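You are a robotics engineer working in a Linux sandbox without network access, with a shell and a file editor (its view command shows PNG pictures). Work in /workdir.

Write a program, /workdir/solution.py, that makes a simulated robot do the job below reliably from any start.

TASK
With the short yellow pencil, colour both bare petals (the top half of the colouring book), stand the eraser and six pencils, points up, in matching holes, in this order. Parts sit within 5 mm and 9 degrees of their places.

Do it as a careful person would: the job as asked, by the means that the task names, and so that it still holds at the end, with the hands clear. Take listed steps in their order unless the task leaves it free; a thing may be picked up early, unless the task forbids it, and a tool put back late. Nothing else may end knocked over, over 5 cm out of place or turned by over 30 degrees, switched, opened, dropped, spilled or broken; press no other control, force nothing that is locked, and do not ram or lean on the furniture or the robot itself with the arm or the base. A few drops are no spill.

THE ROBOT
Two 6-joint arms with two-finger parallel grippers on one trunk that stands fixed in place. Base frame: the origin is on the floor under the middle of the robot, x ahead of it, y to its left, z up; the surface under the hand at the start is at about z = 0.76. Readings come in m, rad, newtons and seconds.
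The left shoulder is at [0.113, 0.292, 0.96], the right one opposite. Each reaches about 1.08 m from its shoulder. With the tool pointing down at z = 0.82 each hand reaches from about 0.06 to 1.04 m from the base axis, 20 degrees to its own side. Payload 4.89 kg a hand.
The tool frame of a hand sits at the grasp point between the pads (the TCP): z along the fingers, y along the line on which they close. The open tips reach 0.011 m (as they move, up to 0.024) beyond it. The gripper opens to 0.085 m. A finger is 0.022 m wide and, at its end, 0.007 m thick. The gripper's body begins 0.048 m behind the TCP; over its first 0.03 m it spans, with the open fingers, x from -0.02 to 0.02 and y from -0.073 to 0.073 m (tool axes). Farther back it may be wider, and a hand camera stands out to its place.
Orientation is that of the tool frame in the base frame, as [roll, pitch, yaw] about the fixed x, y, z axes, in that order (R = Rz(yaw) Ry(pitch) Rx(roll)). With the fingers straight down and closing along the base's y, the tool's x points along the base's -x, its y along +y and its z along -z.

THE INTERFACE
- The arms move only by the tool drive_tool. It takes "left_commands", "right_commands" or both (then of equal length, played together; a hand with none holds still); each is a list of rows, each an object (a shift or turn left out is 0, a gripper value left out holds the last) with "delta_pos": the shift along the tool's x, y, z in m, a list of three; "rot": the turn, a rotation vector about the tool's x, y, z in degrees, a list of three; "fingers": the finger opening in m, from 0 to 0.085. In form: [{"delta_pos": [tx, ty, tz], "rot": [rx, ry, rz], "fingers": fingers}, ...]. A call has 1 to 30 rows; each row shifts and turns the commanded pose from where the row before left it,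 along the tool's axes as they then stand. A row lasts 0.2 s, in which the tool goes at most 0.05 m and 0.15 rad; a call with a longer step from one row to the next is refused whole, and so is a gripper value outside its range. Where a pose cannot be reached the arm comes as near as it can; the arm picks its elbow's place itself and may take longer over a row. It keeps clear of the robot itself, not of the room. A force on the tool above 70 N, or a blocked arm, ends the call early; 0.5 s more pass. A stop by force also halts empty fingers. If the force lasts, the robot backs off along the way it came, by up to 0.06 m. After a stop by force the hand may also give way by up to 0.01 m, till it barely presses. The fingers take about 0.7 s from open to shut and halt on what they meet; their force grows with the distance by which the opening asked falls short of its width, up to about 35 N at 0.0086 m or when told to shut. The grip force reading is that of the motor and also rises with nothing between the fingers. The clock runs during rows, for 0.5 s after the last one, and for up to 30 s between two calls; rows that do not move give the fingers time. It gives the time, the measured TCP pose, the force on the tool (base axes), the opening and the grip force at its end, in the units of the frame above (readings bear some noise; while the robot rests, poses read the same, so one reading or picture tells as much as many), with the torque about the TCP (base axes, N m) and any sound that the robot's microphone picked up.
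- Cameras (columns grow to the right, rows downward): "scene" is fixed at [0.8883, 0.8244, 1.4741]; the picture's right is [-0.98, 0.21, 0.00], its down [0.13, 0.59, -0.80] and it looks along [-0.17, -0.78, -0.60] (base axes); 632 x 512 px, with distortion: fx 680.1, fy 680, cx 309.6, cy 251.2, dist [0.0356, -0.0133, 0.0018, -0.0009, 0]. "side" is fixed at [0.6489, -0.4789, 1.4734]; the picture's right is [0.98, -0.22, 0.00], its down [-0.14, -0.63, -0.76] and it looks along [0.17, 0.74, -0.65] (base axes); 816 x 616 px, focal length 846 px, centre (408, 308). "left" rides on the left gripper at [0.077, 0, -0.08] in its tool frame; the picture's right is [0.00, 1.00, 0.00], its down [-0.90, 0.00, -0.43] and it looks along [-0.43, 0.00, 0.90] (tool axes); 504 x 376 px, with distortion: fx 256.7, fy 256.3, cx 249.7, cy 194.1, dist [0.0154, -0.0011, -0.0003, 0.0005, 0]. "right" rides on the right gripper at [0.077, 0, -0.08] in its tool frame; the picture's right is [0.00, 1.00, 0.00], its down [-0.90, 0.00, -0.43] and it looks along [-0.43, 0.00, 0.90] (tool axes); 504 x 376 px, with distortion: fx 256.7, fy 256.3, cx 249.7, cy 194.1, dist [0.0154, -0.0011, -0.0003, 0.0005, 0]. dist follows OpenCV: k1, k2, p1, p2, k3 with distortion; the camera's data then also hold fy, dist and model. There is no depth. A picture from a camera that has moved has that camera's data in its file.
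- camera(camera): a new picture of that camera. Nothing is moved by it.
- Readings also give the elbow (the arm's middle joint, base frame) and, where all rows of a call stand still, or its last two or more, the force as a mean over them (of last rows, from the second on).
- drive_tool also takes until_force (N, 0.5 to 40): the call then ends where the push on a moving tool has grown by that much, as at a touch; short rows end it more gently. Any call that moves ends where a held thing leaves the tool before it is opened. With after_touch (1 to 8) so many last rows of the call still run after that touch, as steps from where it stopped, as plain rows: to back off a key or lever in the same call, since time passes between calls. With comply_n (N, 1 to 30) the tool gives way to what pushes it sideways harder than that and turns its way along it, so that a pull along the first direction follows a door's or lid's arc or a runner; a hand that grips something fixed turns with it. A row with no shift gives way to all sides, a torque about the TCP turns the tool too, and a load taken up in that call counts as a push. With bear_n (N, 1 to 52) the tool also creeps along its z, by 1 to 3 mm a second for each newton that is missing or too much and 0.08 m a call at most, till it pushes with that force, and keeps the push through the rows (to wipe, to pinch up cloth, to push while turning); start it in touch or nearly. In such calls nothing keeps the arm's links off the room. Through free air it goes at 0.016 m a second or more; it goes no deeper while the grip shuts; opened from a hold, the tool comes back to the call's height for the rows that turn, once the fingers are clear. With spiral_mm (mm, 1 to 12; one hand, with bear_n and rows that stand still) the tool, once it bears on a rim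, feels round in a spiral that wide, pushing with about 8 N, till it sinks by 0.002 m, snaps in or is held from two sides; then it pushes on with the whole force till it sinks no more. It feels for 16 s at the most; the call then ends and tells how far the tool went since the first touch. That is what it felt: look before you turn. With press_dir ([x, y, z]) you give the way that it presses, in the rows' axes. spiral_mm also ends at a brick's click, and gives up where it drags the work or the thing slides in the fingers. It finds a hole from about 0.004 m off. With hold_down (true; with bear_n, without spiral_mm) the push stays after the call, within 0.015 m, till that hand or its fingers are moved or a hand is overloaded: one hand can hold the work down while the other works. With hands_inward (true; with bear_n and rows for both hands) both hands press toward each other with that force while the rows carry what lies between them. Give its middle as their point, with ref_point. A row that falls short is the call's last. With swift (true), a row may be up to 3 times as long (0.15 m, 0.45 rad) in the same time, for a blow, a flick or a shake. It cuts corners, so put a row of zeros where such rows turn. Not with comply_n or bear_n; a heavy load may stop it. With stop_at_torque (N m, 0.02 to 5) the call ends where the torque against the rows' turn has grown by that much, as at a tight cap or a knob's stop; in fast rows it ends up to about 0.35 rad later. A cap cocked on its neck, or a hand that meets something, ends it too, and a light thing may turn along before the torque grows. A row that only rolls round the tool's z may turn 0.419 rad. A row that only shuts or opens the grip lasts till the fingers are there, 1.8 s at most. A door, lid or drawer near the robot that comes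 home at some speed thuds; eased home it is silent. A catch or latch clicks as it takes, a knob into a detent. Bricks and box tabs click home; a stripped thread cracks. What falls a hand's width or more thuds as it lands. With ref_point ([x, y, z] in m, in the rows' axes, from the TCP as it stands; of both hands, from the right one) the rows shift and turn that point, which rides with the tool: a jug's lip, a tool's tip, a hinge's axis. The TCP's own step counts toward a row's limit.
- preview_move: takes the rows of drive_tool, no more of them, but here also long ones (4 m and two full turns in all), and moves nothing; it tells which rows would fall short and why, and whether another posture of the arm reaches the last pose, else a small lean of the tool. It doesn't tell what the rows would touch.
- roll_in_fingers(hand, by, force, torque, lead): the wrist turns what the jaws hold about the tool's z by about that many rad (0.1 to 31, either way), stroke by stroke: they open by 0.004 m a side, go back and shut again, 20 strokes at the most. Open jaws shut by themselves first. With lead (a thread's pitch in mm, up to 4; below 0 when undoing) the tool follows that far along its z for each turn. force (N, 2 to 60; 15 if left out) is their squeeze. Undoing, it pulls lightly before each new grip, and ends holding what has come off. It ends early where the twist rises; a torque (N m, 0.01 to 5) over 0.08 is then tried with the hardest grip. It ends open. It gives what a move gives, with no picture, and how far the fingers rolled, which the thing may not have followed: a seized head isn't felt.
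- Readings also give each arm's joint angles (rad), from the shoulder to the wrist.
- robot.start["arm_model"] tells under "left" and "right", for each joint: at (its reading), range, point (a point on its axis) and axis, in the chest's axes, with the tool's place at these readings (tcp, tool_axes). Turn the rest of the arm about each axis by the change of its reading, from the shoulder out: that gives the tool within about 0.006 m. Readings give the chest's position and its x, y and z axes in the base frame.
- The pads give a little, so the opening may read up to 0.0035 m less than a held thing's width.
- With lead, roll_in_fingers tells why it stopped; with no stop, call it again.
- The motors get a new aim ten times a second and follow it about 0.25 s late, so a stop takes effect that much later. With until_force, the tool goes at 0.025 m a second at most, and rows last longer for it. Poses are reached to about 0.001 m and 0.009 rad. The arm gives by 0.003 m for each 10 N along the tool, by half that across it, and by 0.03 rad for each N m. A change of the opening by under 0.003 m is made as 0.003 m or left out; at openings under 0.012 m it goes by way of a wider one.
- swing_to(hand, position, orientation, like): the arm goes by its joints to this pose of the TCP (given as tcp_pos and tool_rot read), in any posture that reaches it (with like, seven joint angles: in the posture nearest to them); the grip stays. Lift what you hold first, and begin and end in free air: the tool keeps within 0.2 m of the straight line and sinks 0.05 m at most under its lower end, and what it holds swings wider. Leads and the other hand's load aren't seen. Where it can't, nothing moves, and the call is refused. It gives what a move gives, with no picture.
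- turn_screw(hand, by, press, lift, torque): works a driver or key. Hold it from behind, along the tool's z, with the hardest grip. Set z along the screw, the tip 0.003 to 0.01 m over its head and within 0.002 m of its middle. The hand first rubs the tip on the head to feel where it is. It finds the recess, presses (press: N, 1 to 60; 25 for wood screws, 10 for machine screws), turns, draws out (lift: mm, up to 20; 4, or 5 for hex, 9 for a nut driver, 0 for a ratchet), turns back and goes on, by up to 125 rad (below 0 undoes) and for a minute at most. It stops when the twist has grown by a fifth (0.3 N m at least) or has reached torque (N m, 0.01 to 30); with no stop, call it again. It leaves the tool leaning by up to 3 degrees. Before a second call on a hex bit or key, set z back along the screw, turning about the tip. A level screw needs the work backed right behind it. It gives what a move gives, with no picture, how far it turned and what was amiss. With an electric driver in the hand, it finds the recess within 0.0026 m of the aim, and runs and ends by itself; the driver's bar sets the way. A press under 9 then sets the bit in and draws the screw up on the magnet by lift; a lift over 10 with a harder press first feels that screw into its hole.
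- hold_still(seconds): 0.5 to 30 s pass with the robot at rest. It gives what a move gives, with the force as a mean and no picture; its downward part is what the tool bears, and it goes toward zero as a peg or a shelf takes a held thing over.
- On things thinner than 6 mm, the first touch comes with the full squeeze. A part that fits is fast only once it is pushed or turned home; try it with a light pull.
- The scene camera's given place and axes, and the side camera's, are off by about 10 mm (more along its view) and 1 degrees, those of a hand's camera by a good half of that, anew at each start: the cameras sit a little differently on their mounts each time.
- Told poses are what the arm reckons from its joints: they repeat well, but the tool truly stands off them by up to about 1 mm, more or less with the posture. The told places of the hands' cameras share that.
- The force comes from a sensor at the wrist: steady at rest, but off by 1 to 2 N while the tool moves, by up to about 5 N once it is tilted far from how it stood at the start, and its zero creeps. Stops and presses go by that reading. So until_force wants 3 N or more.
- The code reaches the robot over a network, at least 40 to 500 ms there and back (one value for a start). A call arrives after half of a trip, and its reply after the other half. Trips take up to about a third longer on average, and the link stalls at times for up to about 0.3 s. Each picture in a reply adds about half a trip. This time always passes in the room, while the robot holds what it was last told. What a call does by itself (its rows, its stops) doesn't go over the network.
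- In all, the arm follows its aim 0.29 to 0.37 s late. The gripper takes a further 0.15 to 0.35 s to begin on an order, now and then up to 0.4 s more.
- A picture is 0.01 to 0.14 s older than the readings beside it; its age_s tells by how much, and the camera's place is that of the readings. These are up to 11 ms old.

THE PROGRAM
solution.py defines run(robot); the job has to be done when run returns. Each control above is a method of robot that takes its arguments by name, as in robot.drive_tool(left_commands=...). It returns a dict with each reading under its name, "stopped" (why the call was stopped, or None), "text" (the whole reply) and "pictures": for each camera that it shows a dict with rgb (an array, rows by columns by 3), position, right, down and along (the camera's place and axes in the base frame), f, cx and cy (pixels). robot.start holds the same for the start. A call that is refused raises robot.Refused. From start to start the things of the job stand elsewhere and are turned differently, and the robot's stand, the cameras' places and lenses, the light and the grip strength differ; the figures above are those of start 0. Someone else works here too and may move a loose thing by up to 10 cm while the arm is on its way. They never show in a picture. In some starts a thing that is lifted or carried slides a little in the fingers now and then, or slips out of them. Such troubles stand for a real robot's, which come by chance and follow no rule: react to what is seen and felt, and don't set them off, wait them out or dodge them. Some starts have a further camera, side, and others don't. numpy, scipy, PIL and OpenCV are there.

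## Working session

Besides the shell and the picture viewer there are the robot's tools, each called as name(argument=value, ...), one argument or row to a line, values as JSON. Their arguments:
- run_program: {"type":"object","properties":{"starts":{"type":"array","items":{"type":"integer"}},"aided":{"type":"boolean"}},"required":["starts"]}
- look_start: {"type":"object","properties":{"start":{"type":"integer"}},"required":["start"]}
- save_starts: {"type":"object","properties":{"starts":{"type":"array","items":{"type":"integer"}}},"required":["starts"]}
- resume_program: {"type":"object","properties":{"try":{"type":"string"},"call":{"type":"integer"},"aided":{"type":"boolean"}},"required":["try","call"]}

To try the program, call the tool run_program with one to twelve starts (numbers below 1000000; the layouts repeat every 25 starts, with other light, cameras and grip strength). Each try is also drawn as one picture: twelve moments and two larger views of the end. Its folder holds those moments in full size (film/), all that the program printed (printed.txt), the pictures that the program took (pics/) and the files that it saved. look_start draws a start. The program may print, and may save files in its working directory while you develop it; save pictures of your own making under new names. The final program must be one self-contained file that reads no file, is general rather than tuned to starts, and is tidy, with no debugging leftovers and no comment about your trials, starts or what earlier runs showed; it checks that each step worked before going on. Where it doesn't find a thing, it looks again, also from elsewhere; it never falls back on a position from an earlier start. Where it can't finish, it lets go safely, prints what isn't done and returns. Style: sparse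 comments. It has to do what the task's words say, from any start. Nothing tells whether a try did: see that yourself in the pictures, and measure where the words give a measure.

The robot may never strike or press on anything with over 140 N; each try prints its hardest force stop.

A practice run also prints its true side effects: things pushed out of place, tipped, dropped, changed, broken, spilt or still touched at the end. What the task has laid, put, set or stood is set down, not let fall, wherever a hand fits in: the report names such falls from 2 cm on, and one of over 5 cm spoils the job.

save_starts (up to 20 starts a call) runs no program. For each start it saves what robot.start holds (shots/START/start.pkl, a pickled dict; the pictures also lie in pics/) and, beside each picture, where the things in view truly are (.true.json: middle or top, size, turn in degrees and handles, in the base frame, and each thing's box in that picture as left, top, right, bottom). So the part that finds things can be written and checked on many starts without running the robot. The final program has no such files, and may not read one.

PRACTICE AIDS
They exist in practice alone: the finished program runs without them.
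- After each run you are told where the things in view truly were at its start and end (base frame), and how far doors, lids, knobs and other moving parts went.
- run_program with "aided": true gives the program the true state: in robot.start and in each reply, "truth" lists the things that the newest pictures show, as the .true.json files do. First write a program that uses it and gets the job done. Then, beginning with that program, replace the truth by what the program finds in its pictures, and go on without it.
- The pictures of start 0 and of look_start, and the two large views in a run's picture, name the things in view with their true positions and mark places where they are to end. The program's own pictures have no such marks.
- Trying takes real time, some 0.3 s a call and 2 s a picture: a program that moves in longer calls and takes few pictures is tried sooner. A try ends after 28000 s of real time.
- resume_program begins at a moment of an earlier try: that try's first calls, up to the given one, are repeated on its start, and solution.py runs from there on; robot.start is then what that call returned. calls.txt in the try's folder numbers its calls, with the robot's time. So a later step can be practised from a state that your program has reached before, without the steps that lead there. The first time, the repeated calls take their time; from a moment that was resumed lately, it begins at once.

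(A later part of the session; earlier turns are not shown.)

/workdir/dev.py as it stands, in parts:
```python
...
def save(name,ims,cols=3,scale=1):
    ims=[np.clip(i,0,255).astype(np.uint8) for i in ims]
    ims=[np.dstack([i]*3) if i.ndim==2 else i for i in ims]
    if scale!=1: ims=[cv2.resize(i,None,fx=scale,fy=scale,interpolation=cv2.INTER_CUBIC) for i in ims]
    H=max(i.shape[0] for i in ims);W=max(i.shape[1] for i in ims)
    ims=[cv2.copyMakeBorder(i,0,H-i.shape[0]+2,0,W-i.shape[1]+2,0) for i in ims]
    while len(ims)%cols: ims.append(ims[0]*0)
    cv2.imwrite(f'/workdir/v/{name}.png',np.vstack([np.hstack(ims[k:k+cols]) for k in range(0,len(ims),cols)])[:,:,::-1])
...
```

```bash
cd /workdir && sed -n 1410,1702p solution.py; ls runs/045_start121 runs/045_start121/pics | head -30; ls runs/045_start121/pics | wc -l
```

```text
        shaft = thing.place + np.outer(np.linspace(-0.5, 0.5, 12) * kind.length, heading(thing.yaw))
        for arm, spin, tilt, angle in product(self.arms, (0, np.pi), (0, 0.35, 0.6), range(0, 360, 45)):
            place, axes = grasp_pose(kind, thing, Grasp(-0.005, spin, tilt))
            way = 0.032 * heading(thing.yaw + np.radians(angle))
            if (tilt == 0 or angle % 180 == 0) and all(arm.gets_down_to(end, axes) for end in (place, place + way)):
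                points = np.vstack([shaft, place + hand_points(kind.width + CLEARANCE) @ axes.T])
                cost = sum(self.desk.crowding(obstacles, points + way * share) for share in (0.3, 0.6, 1))
                cost += 3 * tilt + 8 * self.failures(None, kind).count(angle)
                options.append((cost, arm, angle, place, axes, way))
        if not options:
            return
        _, arm, angle, place, axes, way = min(options, key=lambda option: option[0])
        self.failed.append((None, thing.place, angle))
        self.use(arm).travel(np.r_[place[:2], CRUISE], axes)
        arm.grip(0)
        touched = arm.lower(CRUISE - place[2] - 0.03, step=0.005) or arm.lower(0.03, step=0.0017)
        del self.desk.lying[kind]
        if touched and arm.place[2] < place[2] + kind.thickness + 0.005:
            arm.bear_down(3.5, way)
            arm.ease_off()

    @staticmethod
    def tip_over(arm):
        """Ease the eraser, which lies on its edge between the open fingers, onto its face."""
        arm.shift(UP * 0.015)
        arm.shift(arm.axes[:, 1] * 0.028, step=0.002)

    def lay(self, arm, thing):
        """Set the held thing down flat, by touch."""
        kind, (place, axes) = arm.load.kind, laying_pose(arm.load, thing)
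        self.use(arm).travel(place + UP * 0.025, axes)
        if not arm.lower(0.035, step=0.002):
            raise Trouble("the desk was not felt")
        if arm.place[2] > place[2] + 0.005:
            arm.lower(arm.place[2] - place[2] + 0.002, force=10)
        self.desk.lying[kind] = thing
        arm.release(arm.width() + 0.011)
        arm.shift(UP * 0.03, step=0.015)

    def pass_on(self, arm, taker, grasp):
        """Lay the held thing on a bare spot from which the taker can grasp it."""
        kind, now = arm.load.kind, bearing(arm.axes @ arm.load.axis)
        for spot in self.desk.bare_spots(arm.place):
            for turned in (0, 1, -1, 2, -2, 3):
                thing = lying_at(kind, spot, now + turned)
                if (taker.gets_down_to(*grasp_pose(kind, thing, grasp), 2)
                        and arm.gets_down_to(*laying_pose(arm.load, thing), 2)):
                    return self.lay(arm, thing)
        raise Trouble("no bare spot within reach")

    def unload(self, arm):
        if arm.load and arm is self.left and arm.gets_down_to(*laying_pose(arm.load, self.staged(arm.load.kind))):
            self.lay(arm, self.staged(arm.load.kind))
        elif arm.load:
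            self.pass_on(arm, self.left, GRASPS[0])

    # colouring

    def hold_book(self):
        """Press on the cover with two spread finger tips, clear of the loose things and of the flower."""
        arm, desk, flower = self.left, self.desk, self.colouring.middle
        obstacles, points = desk.obstacles(None), hand_points(0.06)
        margin = depth_inside(desk.book) * desk.chart.step
        options = []
        for point in desk.chart.points[::5, ::5][margin[::5, ::5] > 0.02]:
            if point[1] < flower[1] + 0.085:
                continue
            for askew in (-0.2, 0.2, -0.6):
                axes = attitude(arm.outward(point) + askew, np.radians(22))
                place = np.r_[point[:2], arm.page] - axes @ [0.011, 0, finger_reach(0.06)]
                tips = point + np.outer([0.034, -0.034], axes[:, 1])
                if desk.chart.read(margin, tips).min() > 0.008 and arm.reaches(place, axes):
                    cost = desk.crowding(obstacles, place + UP * 0.002 + points @ axes.T)
                    cost += abs(point - flower - [-0.08, 0.11, 0]) @ [10, 20, 0] + abs(askew + 0.2)
                    options.append((cost, place, axes))
        for _, place, axes in sorted(options, key=lambda option: option[0])[::4][:4]:
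            arm.travel(np.r_[place[:2], CRUISE], axes, 0.06)
            touched = arm.lower(CRUISE - place[2] - 0.015, step=0.005) or arm.lower(0.025, force=5, step=0.002)
            if touched and arm.place[2] < place[2] + 0.004:
                return arm.bear_down(15)
        raise Trouble("no place to hold the book")

    def suits_drawing(self):
        """Whether the yellow pencil lies flat and free for the grip that drawing needs."""
        thing = self.locate(YELLOW)
        place, axes = grasp_pose(YELLOW, thing, DRAWING_GRASP)
        ends = [self.desk.floor(thing.place + way * heading(thing.yaw) * YELLOW.length / 2) for way in (1, -1)]
        points = place + hand_points(YELLOW.width + CLEARANCE) @ axes.T
        crowding = self.desk.crowding(self.desk.obstacles(YELLOW), points)
        return (ends[0] == ends[1] and crowding < 1 and self.right.gets_down_to(place, axes, 1.5)
                and DRAWING_GRASP not in self.failures(self.right, YELLOW))

    def colour(self):
        arm = self.right
        self.free_up(YELLOW)
        if not self.suits_drawing():
            helper = self.handiest(YELLOW)
            self.pick(helper, YELLOW, GRASPS)
            self.pass_on(helper, arm, DRAWING_GRASP)
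        self.pick(arm, YELLOW, [DRAWING_GRASP])
        tip = arm.load.butt + arm.load.axis * YELLOW.length + WORN_POINT
        arm.travel(self.colouring.middle + [-0.02, -0.03, 0.14], attitude(self.colouring.yaw, Colouring.LEAN))
        self.hold_book()
        try:
            self.colouring.fill(tip)
            self.coloured = True
        finally:
            self.left.ease_off()

    # standing things in the holder

    def staged(self, kind, spot=None):
        """How a thing is to lie for being turned upright."""
        if spot is None:
            spot = self.stage = self.choose_stage(kind)
        return lying_at(kind, spot, self.left.outward(spot) + np.radians(45 if kind is ERASER else -10))

    def choose_stage(self, held):
        """A bare spot with reach and room for all the turns of the hand."""
        arm, obstacles = self.left, self.desk.obstacles(held)

        def suits(spot, kind):
            thing = self.staged(kind, spot)
            place, axes = grasp_pose(kind, thing, head_grasp(kind))
            turns = (axes, attitude(thing.yaw, SLANT), attitude(arm.outward(spot) - SLANT, SLANT),
                     attitude(thing.yaw + np.pi, 0.6), attitude(thing.yaw + np.pi, -0.6))
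            return (all(arm.gets_down_to(place, other, 1.3) for other in turns)
                    and self.desk.crowding(obstacles, place + hand_points(WIDE) @ axes.T + UP * 0.005) == 0)

        for spot in self.desk.bare_spots(self.holder.pose[:3], held):
            if suits(spot, ERASER) and suits(spot, YELLOW):
                return spot
        raise Trouble("no bare spot to work on")

    def bring_to_stage(self, kind):
        arm, thing, staged = self.left, self.free_up(kind), self.staged(kind)
        if np.linalg.norm(thing.place - staged.place) > 0.02 or abs(wrap(thing.yaw - staged.yaw)) > 0.25:
            if self.handiest(kind) is self.right:
                self.pick(self.right, kind, GRASPS)
                self.unload(self.right)
            self.pick(arm, kind, GRASPS)
            self.lay(arm, staged)
        return staged

    def upend(self, kind, yaw):
        """Take a thing by its head end and stand it on the desk; gives its foot."""
        arm = self.left
        self.pick(arm, kind, [head_grasp(kind)], TABLE + 0.09)
        by_corners, butt = arm.width() > 0.0074, arm.load.butt
        self.upended[kind] = yaw - np.radians(90 if kind is ERASER else 30 * by_corners)
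        arm.shift(UP * 0.04)
        axes = attitude(yaw, SLANT)
        arm.move((self.stage + UP * 0.04 - axes @ butt, axes))
        self.check_load(arm, arm.look())
        arm.shift(-UP * 0.025, step=0.015)
        if not arm.lower(0.025, force=3, step=0.001):
            raise Trouble(f"the {kind.name} did not meet the desk")
        foot = arm.carried(butt)
        foot[2] = np.clip(foot[2], TABLE - 0.001, TABLE + 0.001)
        arm.release(kind.width + 0.011)
        if kind is ERASER:
            arm.shift(-heading(yaw) * 0.04 + UP * 0.03)
        return foot

    def take_upright(self, kind, foot):
        """Grip a standing thing by its flats, coming from behind unless it is between the fingers already."""
        arm, (place, axes) = self.left, upright_pose(kind, foot, self.upended[kind])
        if np.linalg.norm(arm.place - place) > 0.03:
            arm.travel(place - axes[:, 2] * 0.04, axes, 0.03)
        arm.move((place, axes), step=0.003)
        if not kind.thickness - 0.004 < arm.grip(0) < kind.thickness + 0.002:
            arm.grip(kind.width + 0.011)
            arm.shift(-heading(bearing(axes[:, 2])) * 0.03)
            raise Trouble(f"the {kind.name} did not stay upright")
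        arm.load = Load(kind, axes.T @ (foot - arm.pose()[0]) * [1, 0, 1], 0.0, -np.arcsin(-axes[2, 2]))

    def find_standing(self, kind):
        """The foot of a thing that was lost while upright and still stands, in its hole or on the desk."""
        arm, near = self.left, self.last_seen.get(kind)
        if kind not in self.upended or kind in self.desk.lying or near is None or arm.load:
            return None
        near, bottom = np.r_[near[:2], self.desk.floor(near)], self.holder.mouth(kind) - UP * Holder.DEPTH
        views = [self.use(arm).look_at(near + UP * 0.04, 0.2, arm.outward(near) + side, 0.55) for side in (-0.78, 0.78)]
        for place, lowest, leeway in ((bottom, Holder.DEPTH, 0.006), (near, 0.006, 0.15)) if all(views) else ():
            thing = find_upright(kind, views, place, lowest)
            if thing.score > 0.15 and np.linalg.norm(thing.place - place) < leeway:
                return thing.place
        return None

    @staticmethod
    def check_load(arm, view):
        """Make sure that the held thing's free end is in its place; in doubt, look from higher up."""
        kind, butt, axis = arm.load.kind, arm.load.butt, arm.load.axis
        depth = kind.width if arm.width() < kind.thickness else kind.thickness

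        def astray(view):
            seen, offset = silhouette(view, kind, view.from_tool(butt), view.tool_axes @ axis, depth)
            return seen > 0.25 and abs(offset - 0.002 * (kind is ERASER)) > 0.004

        if astray(view):
            arm.shift(UP * 0.03)
            if astray(arm.look()):
                raise Trouble(f"the {kind.name} has shifted in the fingers")
            arm.shift(-UP * 0.03)

    def feel_in(self, kind):
        """Touch the holder here and there, wherever the hole is likeliest, till the held thing sinks into it."""
        arm, holder, butt = self.left, self.holder, self.left.load.butt
        yaw, tilt = holder.facing(0.0 if kind is ERASER else np.radians(35)), upright_tilt(kind)
        touches, stray = [], np.zeros(3)

        def over(offset, height):
            axes = attitude(yaw + 0.01 * np.sin(2.4 * len(touches)), tilt)
            return holder.mouth(kind) + offset * [1, 1, 0] + UP * height - axes @ butt, axes

        def felt():
            return arm.carried(butt) - holder.mouth(kind)

        arm.travel(*over(stray, 0.035))
        while len(touches) < 24:
            aim = likeliest_hole(touches)
            if len(touches) % 8 == 0:
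                if touches:
                    arm.move(over(aim, 0.035))
                view = arm.look()
                if not holder.track(view):
                    raise Trouble("the holder is not where it was")
                self.check_load(arm, view)
                arm.move(over(aim - stray, 0.01), step=0.015)
            else:
                arm.move(over(aim - stray, max(touches[-1][2], -0.001) + 0.003))
            arm.lower(0.045, step=0.0013)
            if felt()[2] > -0.022 and not arm.lower(0.02, force=9, step=0.0008):
                arm.lower(0.018, force=5, step=0.001)
            if -Holder.DEPTH - 0.007 < felt()[2] < -0.017:
                return
            touches.append(felt())
            stray += 0.5 * (touches[-1] - aim)
            arm.shift(UP * (max(-felt()[2], 0) + 0.003), step=0.01)
            if not -0.017 < touches[-1][2] < 0.007:
                break
        raise Trouble(f"the {kind.name} did not go into its hole")

    def insert(self, kind):
        arm, holder = self.left, self.holder
        self.feel_in(kind)
        self.last_seen[kind] = holder.mouth(kind) * [1, 1, 0] + UP * TABLE
        arm.release(0.022 if kind is ERASER else 0.012)
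        back = -arm.axes[:, 2] * 0.05 if kind is ERASER else UP * 0.005 - heading(bearing(arm.axes[:, 2])) * 0.03
        arm.shift(back, step=0.015)
        if silhouette(arm.look(), kind, holder.mouth(kind), UP)[0] < 0.1:
            raise Trouble(f"the {kind.name} does not stand in its hole")

    def stow(self, kind):
        if self.holder.lost:
            self.find_holder_again()
        foot = self.find_standing(kind)
        if foot is None or np.linalg.norm((foot - self.holder.mouth(kind))[:2]) > 0.006:
            if foot is None or not self.succeeds(self.take_upright, kind, foot):
                self.take_upright(kind, self.upend(kind, self.bring_to_stage(kind).yaw))
            self.insert(kind)
        self.stood.append(kind)
        self.map_standing(kind)

    def review(self):
        """Look along the whole row and strike off what does not stand in it."""
        holder = self.holder
        view = self.use(self.left).look_at(holder.pose[:3], 0.2, holder.facing(), np.radians(25))
        if view and holder.track(view):
            self.stood = [kind for kind in self.stood if silhouette(view, kind, holder.mouth(kind), UP)[0] > 0.1]

    def run(self):
        if self.attempt(3, self.survey):
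            for _ in range(12):
                if not self.coloured:
                    self.succeeds(self.colour)
                    self.clear_hands()
            for tries in (12, 4):
                for kind in self.holder.order:
                    if kind not in self.stood:
                        self.attempt(tries, self.stow, kind)
                self.attempt(1, self.review)
                if len(self.stood) == len(self.holder.order):
                    break
        for arm in self.arms:
            self.attempt(2, arm.park)
        missing = [] if self.coloured else ["colouring the petals"]
        missing += [f"standing the {kind.name}" for kind in [ERASER] + PENCILS if kind not in self.stood]
        print("Not done: " + ", ".join(missing) if missing else "Done.")


def run(robot):
    Job(robot).run()
runs/045_start121:
calls.txt
film
film.png
pics
printed.txt
solution.py

runs/045_start121/pics:
000_left.json
000_left.png
000_right.json
000_right.png
000_scene.json
000_scene.png
000_side.json
000_side.png
003_right.json
003_right.png
006_right.json
006_right.png
008_right.json
008_right.png
011_right.json
011_right.png
014_right.json
014_right.png
017_right.json
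017_right.png
019_right.json
450
```

```bash
cd /workdir && sed -n 1008,1104p solution.py; cat dev.py; cat src/z_debug.py; head -5 runs/045_start121/calls.txt; grep -n camera runs/045_start121/calls.txt | sed -n 45,100p | cut -c1-120; ls runs/045_start121/pics/*.png | sed -n 45,110p | xargs -n1 basename | tr '\n' ' '
```

```text
        """Bring the point onto the page by touch; gives the force reading without a load."""
        arm = self.arm
        arm.move(self.pose(point + UP * 0.009))
        arm.send([{}] * 2)
        rest = arm.force()[2]
        if not arm.lower(0.018, force=3, step=0.0008):
            raise Trouble("the point did not meet the page")
        error = point[2] - arm.carried(self.tip)[2]
        if abs(error) > self.leeway:
            self.leeway += 0.0004
            raise Trouble("the pencil has shifted in the fingers")
        self.tip = self.tip + arm.axes.T @ UP * error
        return rest

    def draw(self, targets):
        """Rub the point over the targets under a light push, always on to the nearest; gives its trail."""
        arm = self.arm
        rest = self.set_down(targets[np.linalg.norm(targets - targets.mean(0), axis=1).argmin()])
        trail, lag, depth = [arm.carried(self.tip)], 0.0, 0.0004
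        while len(targets):
            nearest = np.linalg.norm(targets - trail[-1], axis=1).argmin()
            aim, targets = targets[nearest] + 0.5 * lag, np.delete(targets, nearest, 0)
            arm.move(self.pose(aim - UP * depth), step=0.0013)
            trail.append(arm.carried(self.tip))
            lag = (aim - trail[-1]) * [1, 1, 0]
            depth += np.clip(0.0001 * (self.PRESS + rest - arm.force()[2]), -0.0004, 0.0002)
        arm.shift(UP * 0.009)
        return np.array(trail)

    def correct_tip(self, trail, before, after):
        """Weigh the new marks in with what is known about where the point really is."""
        blank = (1 - before) * (self.outlines > -0.04)
        evidence = mark_evidence(trail, after - before, blank, self.chart, self.REACH)
        odds = (blur(self.odds, 1) + 1e-8) * np.exp(evidence - evidence.max())
        best = np.subtract(np.unravel_index(blur(odds, 1).argmax(), odds.shape), self.REACH)
        self.odds = np.roll(odds / odds.sum(), -best, (0, 1))
        self.tip = self.tip + attitude(self.yaw, self.LEAN).T @ (best * self.chart.step @ self.chart.axes)

    def doubt(self):
        return np.sqrt(np.sum(self.odds * np.sum(self.SHIFTS ** 2, -1)))

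    def gaps(self, petal, painted):
        """The cells of a petal that are still white, and their share of it."""
        inner = depth_inside(petal) * self.chart.step > self.MARGIN
        bare = inner & (painted < 0.5)
        return bare, bare.sum() / inner.sum()

    def plan(self, petal, bare):
        """Targets in the white part of a petal; the less sure the aim, the further from the outline."""
        depth = depth_inside(petal) * self.chart.step
        margin = min(self.MARGIN + 1.3 * max(self.doubt() - 0.0005, 0), depth[bare].max() - 0.0009)
        free, targets = np.uint8(bare & (depth > margin)), []
        while free.any():
            cell = np.unravel_index(np.where(free, depth, 1).argmin(), depth.shape)
            cv2.circle(free, (int(cell[1]), int(cell[0])), 3, 0, -1)
            targets.append(cell)
        return self.chart.place(targets)

    def fill(self, tip):
        # a new grip leaves the sideways error as it was, since the jaws centre the pencil
        self.tip = tip + [0, np.clip(self.tip[1], -0.0015, 0.0015), 0]
        self.odds = np.exp(-np.linalg.norm(self.SHIFTS, axis=-1) / 0.0007)
        self.odds /= self.odds.sum()
        self.arm.travel(*self.pose(self.middle + UP * 0.04))
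        painted, white = self.look(), []
        while True:
            gaps = [(*self.gaps(petal, painted), petal) for petal in self.petals]
            bare, share, petal = max(gaps, key=lambda gap: gap[1])
            white.append(sum(gap[1] for gap in gaps))
            if share < 0.01 + 0.005 * len(white) or len(white) > 2 and white[-1] > white[-3] - 0.02:
                break
            trail = self.chart.cell(self.draw(self.plan(petal, bare)))
            before, painted = painted, self.look()
            self.correct_tip(trail, before, painted)
        if share > 0.08:
            raise Trouble("the petals still show white")


# ---------------------------------------------------------------- the job

Grasp = namedtuple("Grasp", "offset spin tilt")

SLANT, CLEARANCE = np.radians(45), 0.008
GRASPS = [Grasp(offset, *np.radians([spin, tilt])) for offset in (0, -0.01, 0.01, -0.02, 0.02, -0.03)
          for spin in (0, 180) + (90, -90) * (offset == 0) for tilt in (0, -20, 20, -35, 35)]
DRAWING_GRASP = Grasp(YELLOW.length / 2 - 0.03, np.pi, 0.0)
WORN_POINT = np.array([-0.0008, 0.0, 0.0003])  # a rounded lead touches short of its axis' end

# distance, and yaw, tilt and roll in degrees, of the views round the book
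ORBIT = ((0.26, 0, 0, 0), (0.26, 25, 20, -50), (0.26, 0, 25, -105), (0.25, 0, 30, 0), (0.26, -25, 20, 50),
         (0.26, 0, 25, 105))
# aims of the views over the desk, from the book
SWEEP = {"right": ((-0.08, 0.08), (-0.21, 0.03), (-0.21, -0.13), (-0.06, -0.08)),
         "left": ((-0.07, 0.08), (0.03, 0.15), (0.05, 0.24), (0.03, 0.33), (-0.08, 0.2), (-0.09, 0.34),
                  (-0.1, 0.48), (-0.22, 0.56), (-0.23, 0.42), (-0.23, 0.28), (-0.22, 0.14))}


import numpy as np, cv2, pickle, json, glob
from scipy.spatial.transform import Rotation as Rot
np.set_printoptions(precision=4,suppress=True,linewidth=160)
class Cam:
    def __init__(s,p,shift=(0,0,0)):
        s.C=np.array(p['position'])+shift; s.R=np.array([p['right'],p['down'],p['along']]).T
        s.K=np.array([[p['f'],0,p['cx']],[0,p.get('fy',p['f']),p['cy']],[0,0,1.]]); s.d=np.array(p.get('dist',np.zeros(5)),float); s.rgb=p.get('rgb')
    def ray(s,uv):
        n=cv2.undistortPoints(np.array(uv,float).reshape(-1,1,2),s.K,s.d).reshape(-1,2)
        d=np.c_[n,np.ones(len(n))]@s.R.T
        return (d/np.linalg.norm(d,axis=1,keepdims=True)).squeeze()
    def proj(s,P):
        q=(np.array(P,float).reshape(-1,3)-s.C)@s.R
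        return cv2.projectPoints(q,np.zeros(3),np.zeros(3),s.K,s.d)[0].reshape(-1,2)
    def at(s,uv,z):
        d=s.ray(uv); return s.C+d*((z-s.C[2])/d[...,2])[...,None]
def tri(obs):
    A=np.zeros((3,3));b=np.zeros(3)
    for c,uv in obs:
        d=c.ray(uv);M=np.eye(3)-np.outer(d,d);A+=M;b+=M@c.C
    P=np.linalg.solve(A,b)
    return P,[np.round(np.linalg.norm(c.proj(P)[0]-uv),1) for c,uv in obs]
def truth(s):
    T={}
    for f in glob.glob(f'shots/{s%25}/pics/*.true.json'):
        for t in json.load(open(f))['things']: T[t['name']]=t
    return T
def shift(s):
    return np.array([0.896,-0.031,0.764])-truth(s)['top half of the colouring book']['centre']
def shot(s,c,desk=True):
    return Cam(pickle.load(open(f'shots/{s}/start.pkl','rb'))['pictures'][c],shift(s) if desk else (0,0,0))
def load(*names):
    g={}
    exec(compile(''.join(open(f'/workdir/src/{n}.py').read() for n in names),'sol','exec'),g)
    class M: pass
    m=M(); m.__dict__=g
    return m
def save(name,ims,cols=3,scale=1):
    ims=[np.clip(i,0,255).astype(np.uint8) for i in ims]
    ims=[np.dstack([i]*3) if i.ndim==2 else i for i in ims]
    if scale!=1: ims=[cv2.resize(i,None,fx=scale,fy=scale,interpolation=cv2.INTER_CUBIC) for i in ims]
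    H=max(i.shape[0] for i in ims);W=max(i.shape[1] for i in ims)
    ims=[cv2.copyMakeBorder(i,0,H-i.shape[0]+2,0,W-i.shape[1]+2,0) for i in ims]
    while len(ims)%cols: ims.append(ims[0]*0)
    cv2.imwrite(f'/workdir/v/{name}.png',np.vstack([np.hstack(ims[k:k+cols]) for k in range(0,len(ims),cols)])[:,:,::-1])
def survey(m,run):
    """-> truth, list of (hand,tag,view) with calibrated mounts"""
    import os
    st,L=pickle.load(open(f'/workdir/runs/{run}/log.pkl','rb'))
    mo={h:m.Mount(st,h) for h in m.HANDS}
    for l in open(f'/workdir/runs/{run}/printed.txt'):
        if ' miss ' in l: mo[l.split()[0]].error=np.array(l.split('[')[1].split(']')[0].split(),float); mo[l.split()[0]].measured=True
    T={t['name']:t for t in st['truth']}
    for h,tag,q,w in L:
        for t in q['truth']: T.setdefault(t['name'],t)
    V=[(h,tag,m.View(q['pictures'][h],mo[h],w)) for h,tag,q,w in L]
    cf=f'/workdir/runs/{run}/cal.pkl'
    if not os.path.exists(cf):
        B=np.array(T['top half of the colouring book']['centre'])+[-0.03,0,0]
        for hand in mo: m.measure_mount([v for h,t,v in V if h==hand and t in('cal','scan','petal')],B)
        pickle.dump({h:mo[h].error for h in mo},open(cf,'wb'))
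    for h,e in pickle.load(open(cf,'rb')).items(): mo[h].error=e
    for hand in mo: mo[hand].balance([v for h,t,v in V if h==hand and t in('cal','scan')])
    return T,V,st
RUNS=sorted(r.split('/')[-1] for r in glob.glob('/workdir/runs/01[45]_*'))
def readlog(run):
    L=[]; f=open(f'/workdir/runs/{run}/log.pkl','rb')
    while True:
        try: L.append(pickle.load(f))
        except EOFError: return L
import os
def rebuild(m,run):
    """Job after the survey, from a debug log."""
    if os.path.exists(f'/workdir/runs/{run}/end.pkl'): D=pickle.load(open(f'/workdir/runs/{run}/end.pkl','rb')); L=readlog(run)
    else: D=pickle.load(open(f'/workdir/runs/{run}/log.pkl','rb')); L=D['log']
    class R: start=D['start']; Refused=KeyError
    job=m.Job(R())
    for a in job.arms: a.mount.error,a.mount.gain=D['mounts'][a.hand]; a.mount.measured=True; a.page=0.7647
    arms=dict(zip(m.HANDS,job.arms))
    job.view=lambda k: m.View(L[k][3],arms[L[k][1]].mount,L[k][4]); job.log=L
    job.views=[job.view(k) for k,e in enumerate(L) if e[0]=='view' and e[2].startswith('survey')]
    tr=open(f'/workdir/runs/{run}/trace.txt').read()
    job.book=np.array(tr.split('measure_mount [')[1].split(']')[0].split(),float)
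    return job
def finish(m,job):
    middle=job.book+[-0.08,0.23,0]; h=job.holder
    h.locate(job.views[:-3],middle,m.Desk.SIZE); h.refine(job.views[-3:]); h.order=h.read_order(job.views[-3:]); h.lost=False
    job.desk=m.Desk(job.views,middle,0.7647,h); job.desk.build(h.pose[:3],h.pose[3],h.SIZE,h.pose[2])
    job.take_stock(job.views,[m.ERASER]); job.take_stock(job.views,sorted(m.PENCILS,key=lambda k:k.tint=='grey'))
    job.colouring=m.Colouring(job.right,job.find_flower(job.views))
ALL='a_head b_view c_arm e_find f_holder g_desk d_petal h_colour i_job'.split()


import pickle, sys, functools
np.set_printoptions(precision=4,suppress=True,linewidth=170)
class Log:
    n=0
    def append(s,e): s.n+=1; pickle.dump(e,open('log.pkl','ab'))
    def __len__(s): return s.n
LOG=Log(); TXT=[]; CTX=[]; JOB=[None]; LAST={}
def note(*a):
    t=max(x.reading['time'] for x in JOB[0].arms)
    TXT.append('t%.0f '%t+'  '*len(CTX)+' '.join(str(x) for x in a)); open('trace.txt','a').write(TXT[-1]+'\n')
_print=print
def print(*a):
    note('PRINT',*a); _print(TXT[-1][:150])
def nm(a):
    if isinstance(a,Kind): return a.tint
    if isinstance(a,Arm): return a.hand
    if isinstance(a,(float,np.floating)): return '%.4f'%a
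    if isinstance(a,Grasp): return 'G(%.3f,%.0f,%.0f)'%(a.offset,np.degrees(a.spin),np.degrees(a.tilt))
    if isinstance(a,np.ndarray): return str(a) if a.size<7 else '#'
    if isinstance(a,tuple): return '('+','.join(nm(x) for x in a)+')'
    if isinstance(a,(bool,np.bool_,int,str)) or a is None: return str(a)
    return '.'
def trace(cls,name,ctx=False,extra=None):
    f=cls[name] if isinstance(cls,dict) else getattr(cls,name)
    @functools.wraps(f)
    def g(*a,**k):
        if ctx: note('>',name,*[nm(x) for x in a[1:]]); CTX.append(name+' '+' '.join(nm(x) for x in a[1:] if isinstance(x,Kind)))
        try: r=f(*a,**k)
        finally:
            if ctx: CTX.pop()
        if not ctx: note(name,*[nm(x) for x in a if nm(x)!='.'],'->',nm(r),extra(*a) if extra else '')
        return r
    if isinstance(cls,dict): cls[name]=g
    else: setattr(cls,name,g)
def st(a,*_): return 'at %s F%s w%.4f'%(a.pose()[0],a.force(),a.width())+(' butt %s'%a.carried(a.load.butt) if a.load else '')+(' PROBE %s'%np.round(1000*(a.carried(a.load.butt)-JOB[0].holder.mouth(a.load.kind)),1) if a.load and CTX and CTX[-1].startswith('insert') else '')
for n in 'drag survey pick lay upend take_upright find_standing insert hold_book colour find_holder_again take_stock review measure_holder'.split(): trace(Job,n,True)
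for n in 'best_grasp find_flower find_book choose_stage'.split(): trace(Job,n)
for n in ('feel','grip'): trace(Arm,n,extra=st)
trace(Desk,'spot',extra=lambda d,k,*_:nm(tuple(d.lying[k])) if k in d.lying else '')
trace(globals(),'silhouette'); trace(globals(),'find_upright'); trace(globals(),'measure_mount',extra=lambda v,m:(len(v),v[0].mount.error))
trace(Colouring,'draw',True); trace(Holder,'track',extra=lambda h,v:(h.pose,round(h.refine([v]),2),np.diag(h.ring_colours([v])).round(1))); trace(Colouring,'correct_tip',extra=lambda c,t,*_:(c.tip,round(c.doubt()*1000,2),len(t),LOG.append(('trail',t)))[:3])
_cl=Colouring.look
def cl(self):
    r=_cl(self); note('gaps',[round(float(self.gaps(p,r)[1]),3) for p in self.petals],self.tip); LOG.append(('painted',np.uint8(r*255),self.petals,self.chart.origin.copy())); return r
Colouring.look=cl
_send=Arm.send
def send(self,rows,**o):
    try: return _send(self,rows,**o)
    finally:
        s=self.reading['stopped']
        if s and ("on the row's line" not in s or int(s.split('row ')[1].split()[0])>len(rows)): note('STOP',len(rows),s[:70],st(self))
        if 'spiral_mm' in o: note([l for l in self.reading['text'].split('\n') if 'first touch' in l])
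        if CTX and CTX[-1].startswith('draw'): note('F',self.force(),'z %.4f w %.4f'%(self.pose()[0][2],self.width()))
        if 'sound' in self.reading['text']: note([l for l in self.reading['text'].split('\n') if 'sound' in l])
Arm.send=send
def look(self):
    q=self.robot.camera(camera=self.hand); p=q['pictures'][self.hand]
    LOG.append(('view',self.hand,'/'.join(CTX),p,self.width(),q.get('truth'),self.load and tuple([self.load.kind.tint,*self.load[1:]]),self.reading['time']))
    names=[c.split()[-1].replace('sleeve','eraser') for c in CTX if len(c.split())>1]
    for t in q.get('truth') or []:
        if names and names[-1] in t['name'] and (t['name'].endswith('pencil') or 'eraser' in t['name']): note('TRUE',t['centre'],'yaw',t['yaw'],'tilt',t['tilt'],t['foot_top_z'],'view',len(LOG)-1)
    return View(p,self.mount,self.width())
Arm.look=look
def run(robot):
    job=JOB[0]=Job(robot)
    try: job.run()
    finally:
        d=job.desk
        pickle.dump(dict(start=robot.start,mounts={a.hand:(a.mount.error,a.mount.gain) for a in job.arms},desk=d and dict(origin=d.chart.origin,relief=d.relief,lids=d.lids,clutter=d.clutter,book=d.book)),open('end.pkl','wb'))
1 2.0 s drive_tool
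2 3.9 s drive_tool
3 4.0 s camera
4 7.1 s drive_tool
5 7.2 s camera
403:403 594.4 s camera
412:412 610.7 s camera
419:419 626.1 s camera
422:422 629.8 s camera
437:437 662.8 s camera
440:440 666.4 s camera
443:443 671.6 s camera
446:446 675.1 s camera
456:456 693.6 s camera
458:458 695.3 s camera
473:473 727.0 s camera
476:476 730.6 s camera
479:479 735.8 s camera
482:482 739.3 s camera
492:492 757.7 s camera
494:494 759.4 s camera
509:509 791.2 s camera
512:512 794.7 s camera
515:515 800.0 s camera
518:518 803.5 s camera
528:528 822.3 s camera
530:530 823.9 s camera
545:545 855.5 s camera
548:548 859.1 s camera
551:551 864.4 s camera
554:554 868.1 s camera
564:564 887.4 s camera
566:566 889.1 s camera
581:581 920.8 s camera
584:584 924.3 s camera
587:587 929.5 s camera
590:590 933.1 s camera
600:600 951.6 s camera
602:602 953.2 s camera
617:617 985.1 s camera
620:620 988.7 s camera
623:623 994.1 s camera
626:626 998.4 s camera
642:642 1032.2 s camera
650:650 1047.5 s camera
652:652 1048.5 s camera
666:666 1077.3 s camera
669:669 1082.4 s camera
677:677 1098.5 s camera
686:686 1115.4 s camera
720:720 1165.8 s camera
722:722 1167.2 s camera
732:732 1187.0 s camera
740:740 1202.3 s camera
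742:742 1203.4 s camera
752:752 1223.8 s camera
760:760 1239.1 s camera
762:762 1240.1 s camera
772:772 1260.4 s camera
780:780 1275.8 s camera
782:782 1276.8 s camera
1082_left.png 1089_left.png 1092_left.png 1107_left.png 1115_left.png 1125_left.png 1131_left.png 1134_left.png 1137_left.png 1139_left.png 1141_left.png 1143_left.png 1145_left.png 1147_left.png 1149_left.png 1151_left.png 1153_left.png 1155_left.png 1157_left.png 1159_left.png 1162_right.png 1164_right.png 1166_right.png 1168_right.png 1171_left.png 1174_right.png 1177_left.png 1179_left.png 1181_left.png 1183_left.png 1185_left.png 1187_left.png 1189_left.png 1192_left.png 1194_left.png 1196_left.png 1198_left.png 1201_right.png 1203_right.png 1205_right.png 1207_right.png 1210_left.png 1213_right.png 1216_left.png 1218_left.png 121_right.png 1220_left.png 1222_left.png 1224_left.png 1226_left.png 1228_left.png 1230_left.png 1232_left.png 1234_left.png 1236_left.png 1239_right.png 1241_right.png 1243_right.png 1245_right.png 1248_left.png 1251_right.png 1254_left.png 1257_left.png 1259_left.png 1261_left.png 1263_left.png 
```

```bash
cd /workdir && ls; ls runs | tr '\n' ' '; cat runs/045_start121/pics/003_right.json; cat ed1.py; cat src/z_resume.py
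```

```text
__pycache__
cal0.txt
dev.py
ed.py
ed1.py
ed60.py
ed61.py
ed62.py
ed63.py
ed64.py
ed65.py
expo.py
final_v1.py
final_v2.py
mk.sh
mkd.sh
o_left.txt
o_right.txt
over.py
over2.py
paint.py
petals.py
pics
probes.py
pseq.py
runs
shots
solution.py
src
src_035
src_039
src_045
start0
t1.py
t10.py
t11.py
t12.py
t13.py
t14.py
t15.py
t16.py
t17.py
t18.py
t19.py
t2.py
t20.py
t21.py
t22.py
t3.py
t30.py
t31.py
t32.py
t33.py
t34.py
t35.py
t36.py
t37.py
t38.py
t39.py
t4.py
t40.py
t41.py
t42.py
t43.py
t5.py
t50.py
t51.py
t52.py
t53.py
t6.py
t7.py
t8.py
t9.py
tr.sh
v
003_start0 004_start7 005_start0 006_start1 007_start0 008_start0 009_start0 010_start0 011_start0 012_start0 013_start0 014_start1 014_start10 014_start13 014_start2 014_start7 014_start8 015_start0 015_start1 016_start1 017_start1 018_start12 018_start16 018_start2 018_start23 018_start4 018_start9 019_start28 019_start30 019_start32 019_start33 019_start35 019_start38 019_start45 019_start49 020_start28 021_start28 022_start28 023_start53 023_start55 023_start56 023_start61 023_start64 023_start67 023_start68 023_start69 024_start56 025_start56 026_start56 027_start56 028_start56 029_start61 029_start65 029_start67 029_start71 029_start72 029_start77 029_start79 029_start84 030_start56 031_start56 032_start56 033_start56 034_start56 035_start100 035_start101 035_start102 035_start103 035_start105 035_start56 035_start79 035_start84 036_start100 036_start56 036_start79 036_start84 037_start100 037_start56 037_start84 038_start100 038_start56 038_start84 039_start107 039_start108 039_start110 039_start111 039_start112 039_start113 039_start114 039_start115 039_start116 039_start117 044_start1005 044_start1019 044_start1050 044_start1057 044_start115 044_start32 045_start118 045_start119 045_start120 045_start121 045_start122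 045_start123 045_start124 045_start129 045_start131 045_start134 {"position": [0.7061, -0.1168, 0.9942], "right": [-0.4269, 0.9043, 0.0023], "down": [0.8171, 0.3847, 0.4295], "along": [0.3875, 0.1852, -0.9031], "f": 256.7, "cx": 249.7, "cy": 194.1, "fy": 256.3, "dist": [0.0154, -0.0011, -0.0003, 0.0005, 0], "model": "radial", "age_s": 0.077}import re
def sub(f,a,b,n=1):
    s=open(f'src/{f}.py').read(); assert s.count(a)>=1,(f,a); assert n==0 or s.count(a)==n,(f,a,s.count(a)); open(f'src/{f}.py','w').write(s.replace(a,b))
def between(f,a,b,new):
    s=open(f'src/{f}.py').read(); i=s.index(a); j=s.index(b,i) if b else len(s); open(f'src/{f}.py','w').write(s[:i]+new+s[j:])
def run(robot):
    st = pickle.load(open('/workdir/runs/023_start56/end.pkl','rb'))['start']
    class R:
        start = st; Refused = robot.Refused; drive_tool = staticmethod(robot.drive_tool); camera = staticmethod(robot.camera)
    job = JOB[0] = Job(R)
    for a in job.arms: a.reading = robot.start; a.place, a.axes = a.pose()
    job.coloured = True
    job.clear_hands(); job.survey(); pass
    def truth(kind):
        v=job.left.look_at(job.last_seen[kind],0.27,job.left.outward(job.last_seen[kind]))
        for t in robot.camera(camera='left')['truth']:
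            if kind.name in t['name']: return t['centre'],t['yaw'],t['tilt']
    def endwise(kind):
        job.pick(job.left,kind,[g for g in GRASPS if span(kind,g)>kind.width]); job.lay(job.left,job.staged(kind))
    kind=ERASER; job.attempt(12,lambda: job.pick(job.handiest(job.locate(kind) and kind),kind,GRASPS)); job.clear_hands()
    for tilt in (0,20,35):
        job.use(job.left); job.locate(kind); a=truth(kind)
        ok=job.succeeds(job.pick,job.left,kind,[g for g in GRASPS if span(kind,g)>kind.width and abs(g.tilt-np.radians(tilt))<0.01]); job.clear_hands(); job.use(job.left); job.locate(kind)
        _print(kind.name,ok,a,truth(kind),job.desk.lying[kind])
    job.attempt(3,job.stow,ERASER); job.left.park()
```

```bash
cd /workdir && python -c "
from dev import *
def im(r,n): 
    f=glob.glob(f'runs/{r}/pics/{n:03d}_*.png')[0]; i=cv2.imread(f)[:,:,::-1].copy(); cv2.putText(i,str(n),(5,20),0,0.6,(255,0,0),2); return i
save('a',[im('045_start121',n) for n in (403,412,419,422,437,440,443,446,456)],3)
"; grep -n camera runs/045_start121/calls.txt | sed -n 30,47p | tr '\n' ' '; grep -n camera runs/045_start122/calls.txt | sed -n 35,100p | cut -d: -f2| tr '\n' ' '
```

```text
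66:66 81.1 s camera 69:69 115.1 s camera 84:84 149.7 s camera 99:99 187.6 s camera 133:133 222.3 s camera 215:215 301.8 s camera 301:301 385.6 s camera 319:319 406.0 s camera 333:333 436.8 s camera 349:349 476.2 s camera 358:358 492.6 s camera 371:371 522.7 s camera 377:377 535.3 s camera 380:380 538.6 s camera 395:395 578.8 s camera 403:403 594.4 s camera 412:412 610.7 s camera 419:419 626.1 s camera 213 342.2 s camera 301 442.0 s camera 326 473.4 s camera 351 505.6 s camera 365 537.4 s camera 381 578.8 s camera 390 596.4 s camera 403 626.6 s camera 412 645.2 s camera 415 650.0 s camera 418 655.7 s camera 421 659.4 s camera 436 700.6 s camera 444 717.2 s camera 453 734.8 s camera 460 751.2 s camera 463 757.2 s camera 472 777.1 s camera 474 780.2 s camera 489 824.6 s camera 492 828.7 s camera 494 831.5 s camera 496 833.3 s camera 498 835.1 s camera 500 836.9 s camera 502 838.9 s camera 504 840.9 s camera 506 842.9 s camera 508 844.9 s camera 510 846.9 s camera 512 848.9 s camera 514 850.9 s camera 517 858.7 s camera 519 861.6 s camera 521 863.6 s camera 523 865.8 s camera 526 874.9 s camera 528 877.4 s camera 530 879.8 s camera 532 881.5 s camera 534 883.3 s camera 536 885.1 s camera 538 887.1 s camera 540 889.1 s camera 542 891.1 s camera 544 893.1 s camera 546 895.1 s camera 548 897.1 s camera 550 899.1 s camera 553 906.7 s camera 555 909.6 s camera 557 911.6 s camera 559 913.6 s camera 563 925.9 s camera 566 930.0 s camera 576 950.4 s camera 579 956.3 s camera 587 973.0 s camera 598 997.8 s camera 601 1003.1 s camera 604 1008.8 s camera 607 1013.4 s camera 610 1019.2 s camera 613 1024.4 s camera 616 1030.1 s camera 619 1034.8 s camera Traceback (most recent call last):
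  File "<string>", line 5, in <module>
    save('a',[im('045_start121',n) for n in (403,412,419,422,437,440,443,446,456)],3)
              ~~^^^^^^^^^^^^^^^^^^
  File "<string>", line 4, in im
    f=glob.glob(f'runs/{r}/pics/{n:03d}_*.png')[0]; i=cv2.imread(f)[:,:,::-1].copy(); cv2.putText(i,str(n),(5,20),0,0.6,(255,0,0),2); return i
      ~~~~~~~~~~~~~~~~~~~~~~~~~~~~~~~~~~~~~~~~~^^^
IndexError: list index out of range
```

View /workdir/v/a.png

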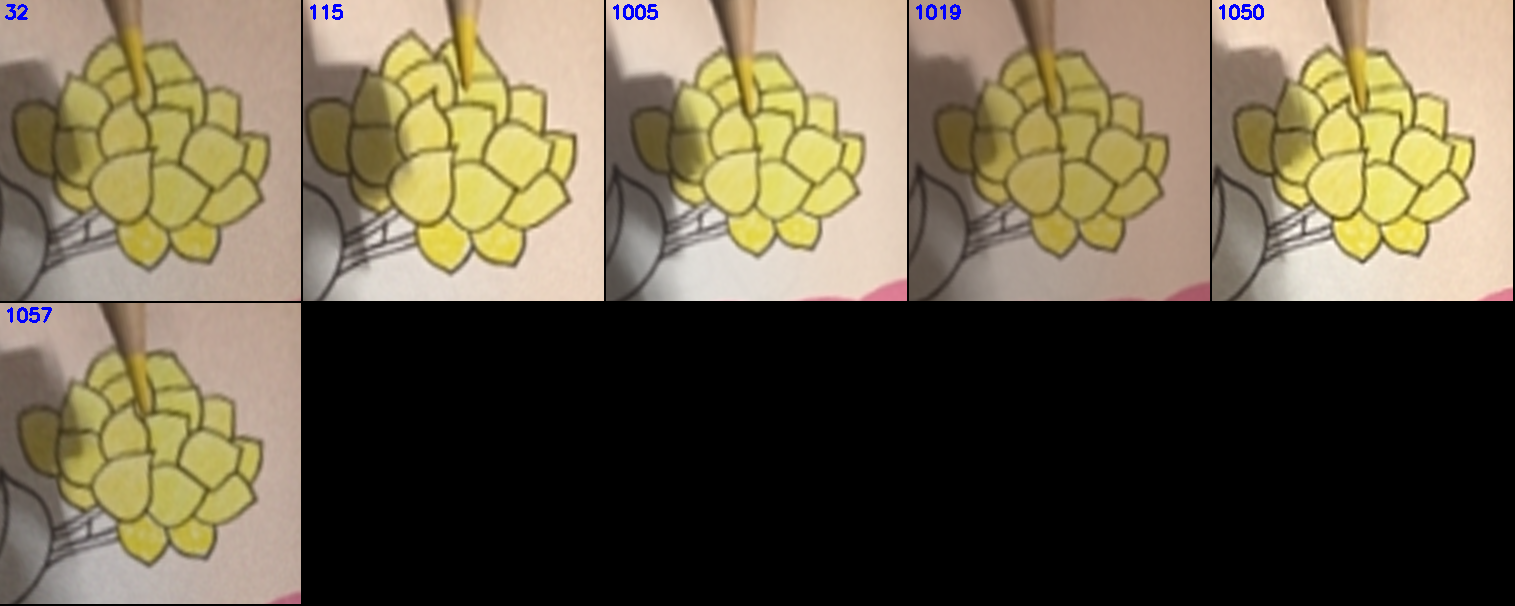

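```bash
cd /workdir && for r in 121 122 123; do echo $r; ls runs/045_start$r/pics/*.png | xargs -n1 basename | sort -n | awk -F_ '$1>330 && $1<640' | sed 's/.png//' | tr '\n' ' '; echo; done; sed -n 340,445p runs/045_start121/calls.txt | tr '\n' ';'
```

```text
121
336_right 355_right 371_left 388_left 398_left 412_left 418_left 421_left 438_left 446_left 456_left 463_left 466_left 482_left 485_left 489_left 492_left 502_left 504_left 520_left 523_left 526_left 529_left 540_left 542_left 558_left 561_left 564_left 567_left 577_left 579_left 595_left 598_left 601_left 604_left 615_left 617_left 632_left 636_left 639_left 
122
338_right 364_right 390_right 405_left 423_left 432_left 446_left 456_left 459_left 462_left 465_left 481_left 490_left 499_left 506_left 510_left 519_left 521_left 537_left 540_left 542_left 544_left 546_left 548_left 550_left 552_left 554_left 557_left 559_left 561_left 563_left 566_right 568_right 570_right 572_right 575_left 577_left 579_left 581_left 583_left 585_left 587_left 589_left 592_left 594_left 596_left 598_left 600_left 603_right 605_right 607_right 609_right 613_left 616_left 627_left 630_left 638_left 
123
333_right 356_right 371_right 386_left 403_left 413_left 427_left 432_left 435_left 451_left 460_left 469_left 476_left 479_left 495_left 498_left 501_left 504_left 514_left 516_left 532_left 535_left 539_left 542_left 552_left 554_left 570_left 573_left 576_left 579_left 590_left 592_left 607_left 616_left 625_left 632_left 635_left 
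340 454.1 s drive_tool;341 457.6 s drive_tool;342 462.1 s drive_tool;343 465.7 s drive_tool;344 467.0 s drive_tool;345 468.2 s drive_tool;346 469.3 s drive_tool;347 473.4 s drive_tool;348 476.1 s drive_tool;349 476.2 s camera;350 478.1 s drive_tool;351 480.5 s drive_tool;352 485.2 s drive_tool;353 486.1 s drive_tool;354 487.6 s drive_tool;355 488.7 s drive_tool;356 489.6 s drive_tool;357 492.6 s drive_tool;358 492.6 s camera;359 493.8 s drive_tool;360 498.2 s drive_tool;361 499.5 s drive_tool;362 500.7 s drive_tool;363 501.8 s drive_tool;364 506.3 s drive_tool;365 508.8 s drive_tool;366 512.3 s drive_tool;367 513.6 s drive_tool;368 515.0 s drive_tool;369 519.2 s drive_tool;370 522.6 s drive_tool;371 522.7 s camera;372 524.1 s drive_tool;373 530.8 s drive_tool;374 532.1 s drive_tool;375 533.7 s drive_tool;376 535.2 s drive_tool;377 535.3 s camera;378 536.5 s drive_tool;379 538.6 s drive_tool;380 538.6 s camera;381 540.4 s drive_tool;382 544.8 s drive_tool;383 549.3 s drive_tool;384 550.6 s drive_tool;385 551.7 s drive_tool;386 553.0 s drive_tool;387 557.9 s drive_tool;388 562.4 s drive_tool;389 566.1 s drive_tool;390 567.4 s drive_tool;391 568.5 s drive_tool;392 569.7 s drive_tool;393 576.0 s drive_tool;394 578.7 s drive_tool;395 578.8 s camera;396 580.6 s drive_tool;397 582.9 s drive_tool;398 587.5 s drive_tool;399 589.2 s drive_tool;400 590.4 s drive_tool;401 591.3 s drive_tool;402 594.3 s drive_tool;403 594.4 s camera;404 595.6 s drive_tool;405 599.4 s drive_tool;406 600.7 s drive_tool;407 602.8 s drive_tool;408 604.1 s drive_tool;409 605.4 s drive_tool;410 608.1 s drive_tool;411 610.7 s drive_tool;412 610.7 s camera;413 612.1 s drive_tool;414 614.8 s drive_tool;415 620.5 s drive_tool;416 623.4 s drive_tool;417 624.7 s drive_tool;418 626.0 s drive_tool;419 626.1 s camera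;420 627.4 s drive_tool;421 629.8 s drive_tool;422 629.8 s camera;423 631.8 s drive_tool;424 636.1 s drive_tool;425 640.7 s drive_tool;426 642.0 s drive_tool;427 643.1 s drive_tool;428 644.4 s drive_tool;429 646.3 s drive_tool;430 650.8 s drive_tool;431 654.5 s drive_tool;432 655.8 s drive_tool;433 656.9 s drive_tool;434 658.0 s drive_tool;435 660.0 s drive_tool;436 662.8 s drive_tool;437 662.8 s camera;438 664.2 s drive_tool;439 666.3 s drive_tool;440 666.4 s camera;441 668.8 s drive_tool;442 671.5 s drive_tool;443 671.6 s camera;444 672.9 s drive_tool;445 675.0 s drive_tool;
```

```bash
cd /workdir && cat >> dev.py <<'E'
def im(r,n):
    f=glob.glob(f'/workdir/runs/{r}/pics/{n:03d}_*.png')[0]; i=cv2.imread(f)[:,:,::-1].copy(); cv2.putText(i,r[-3:]+' '+str(n),(5,20),0,0.6,(255,0,0),2); return i
E
python -c "
from dev import *
save('a',[im('045_start121',n) for n in (466,482,485,489,492,502)]+[im('045_start123',n) for n in (479,495,498)],3)
"
```

```text
(no output)
```

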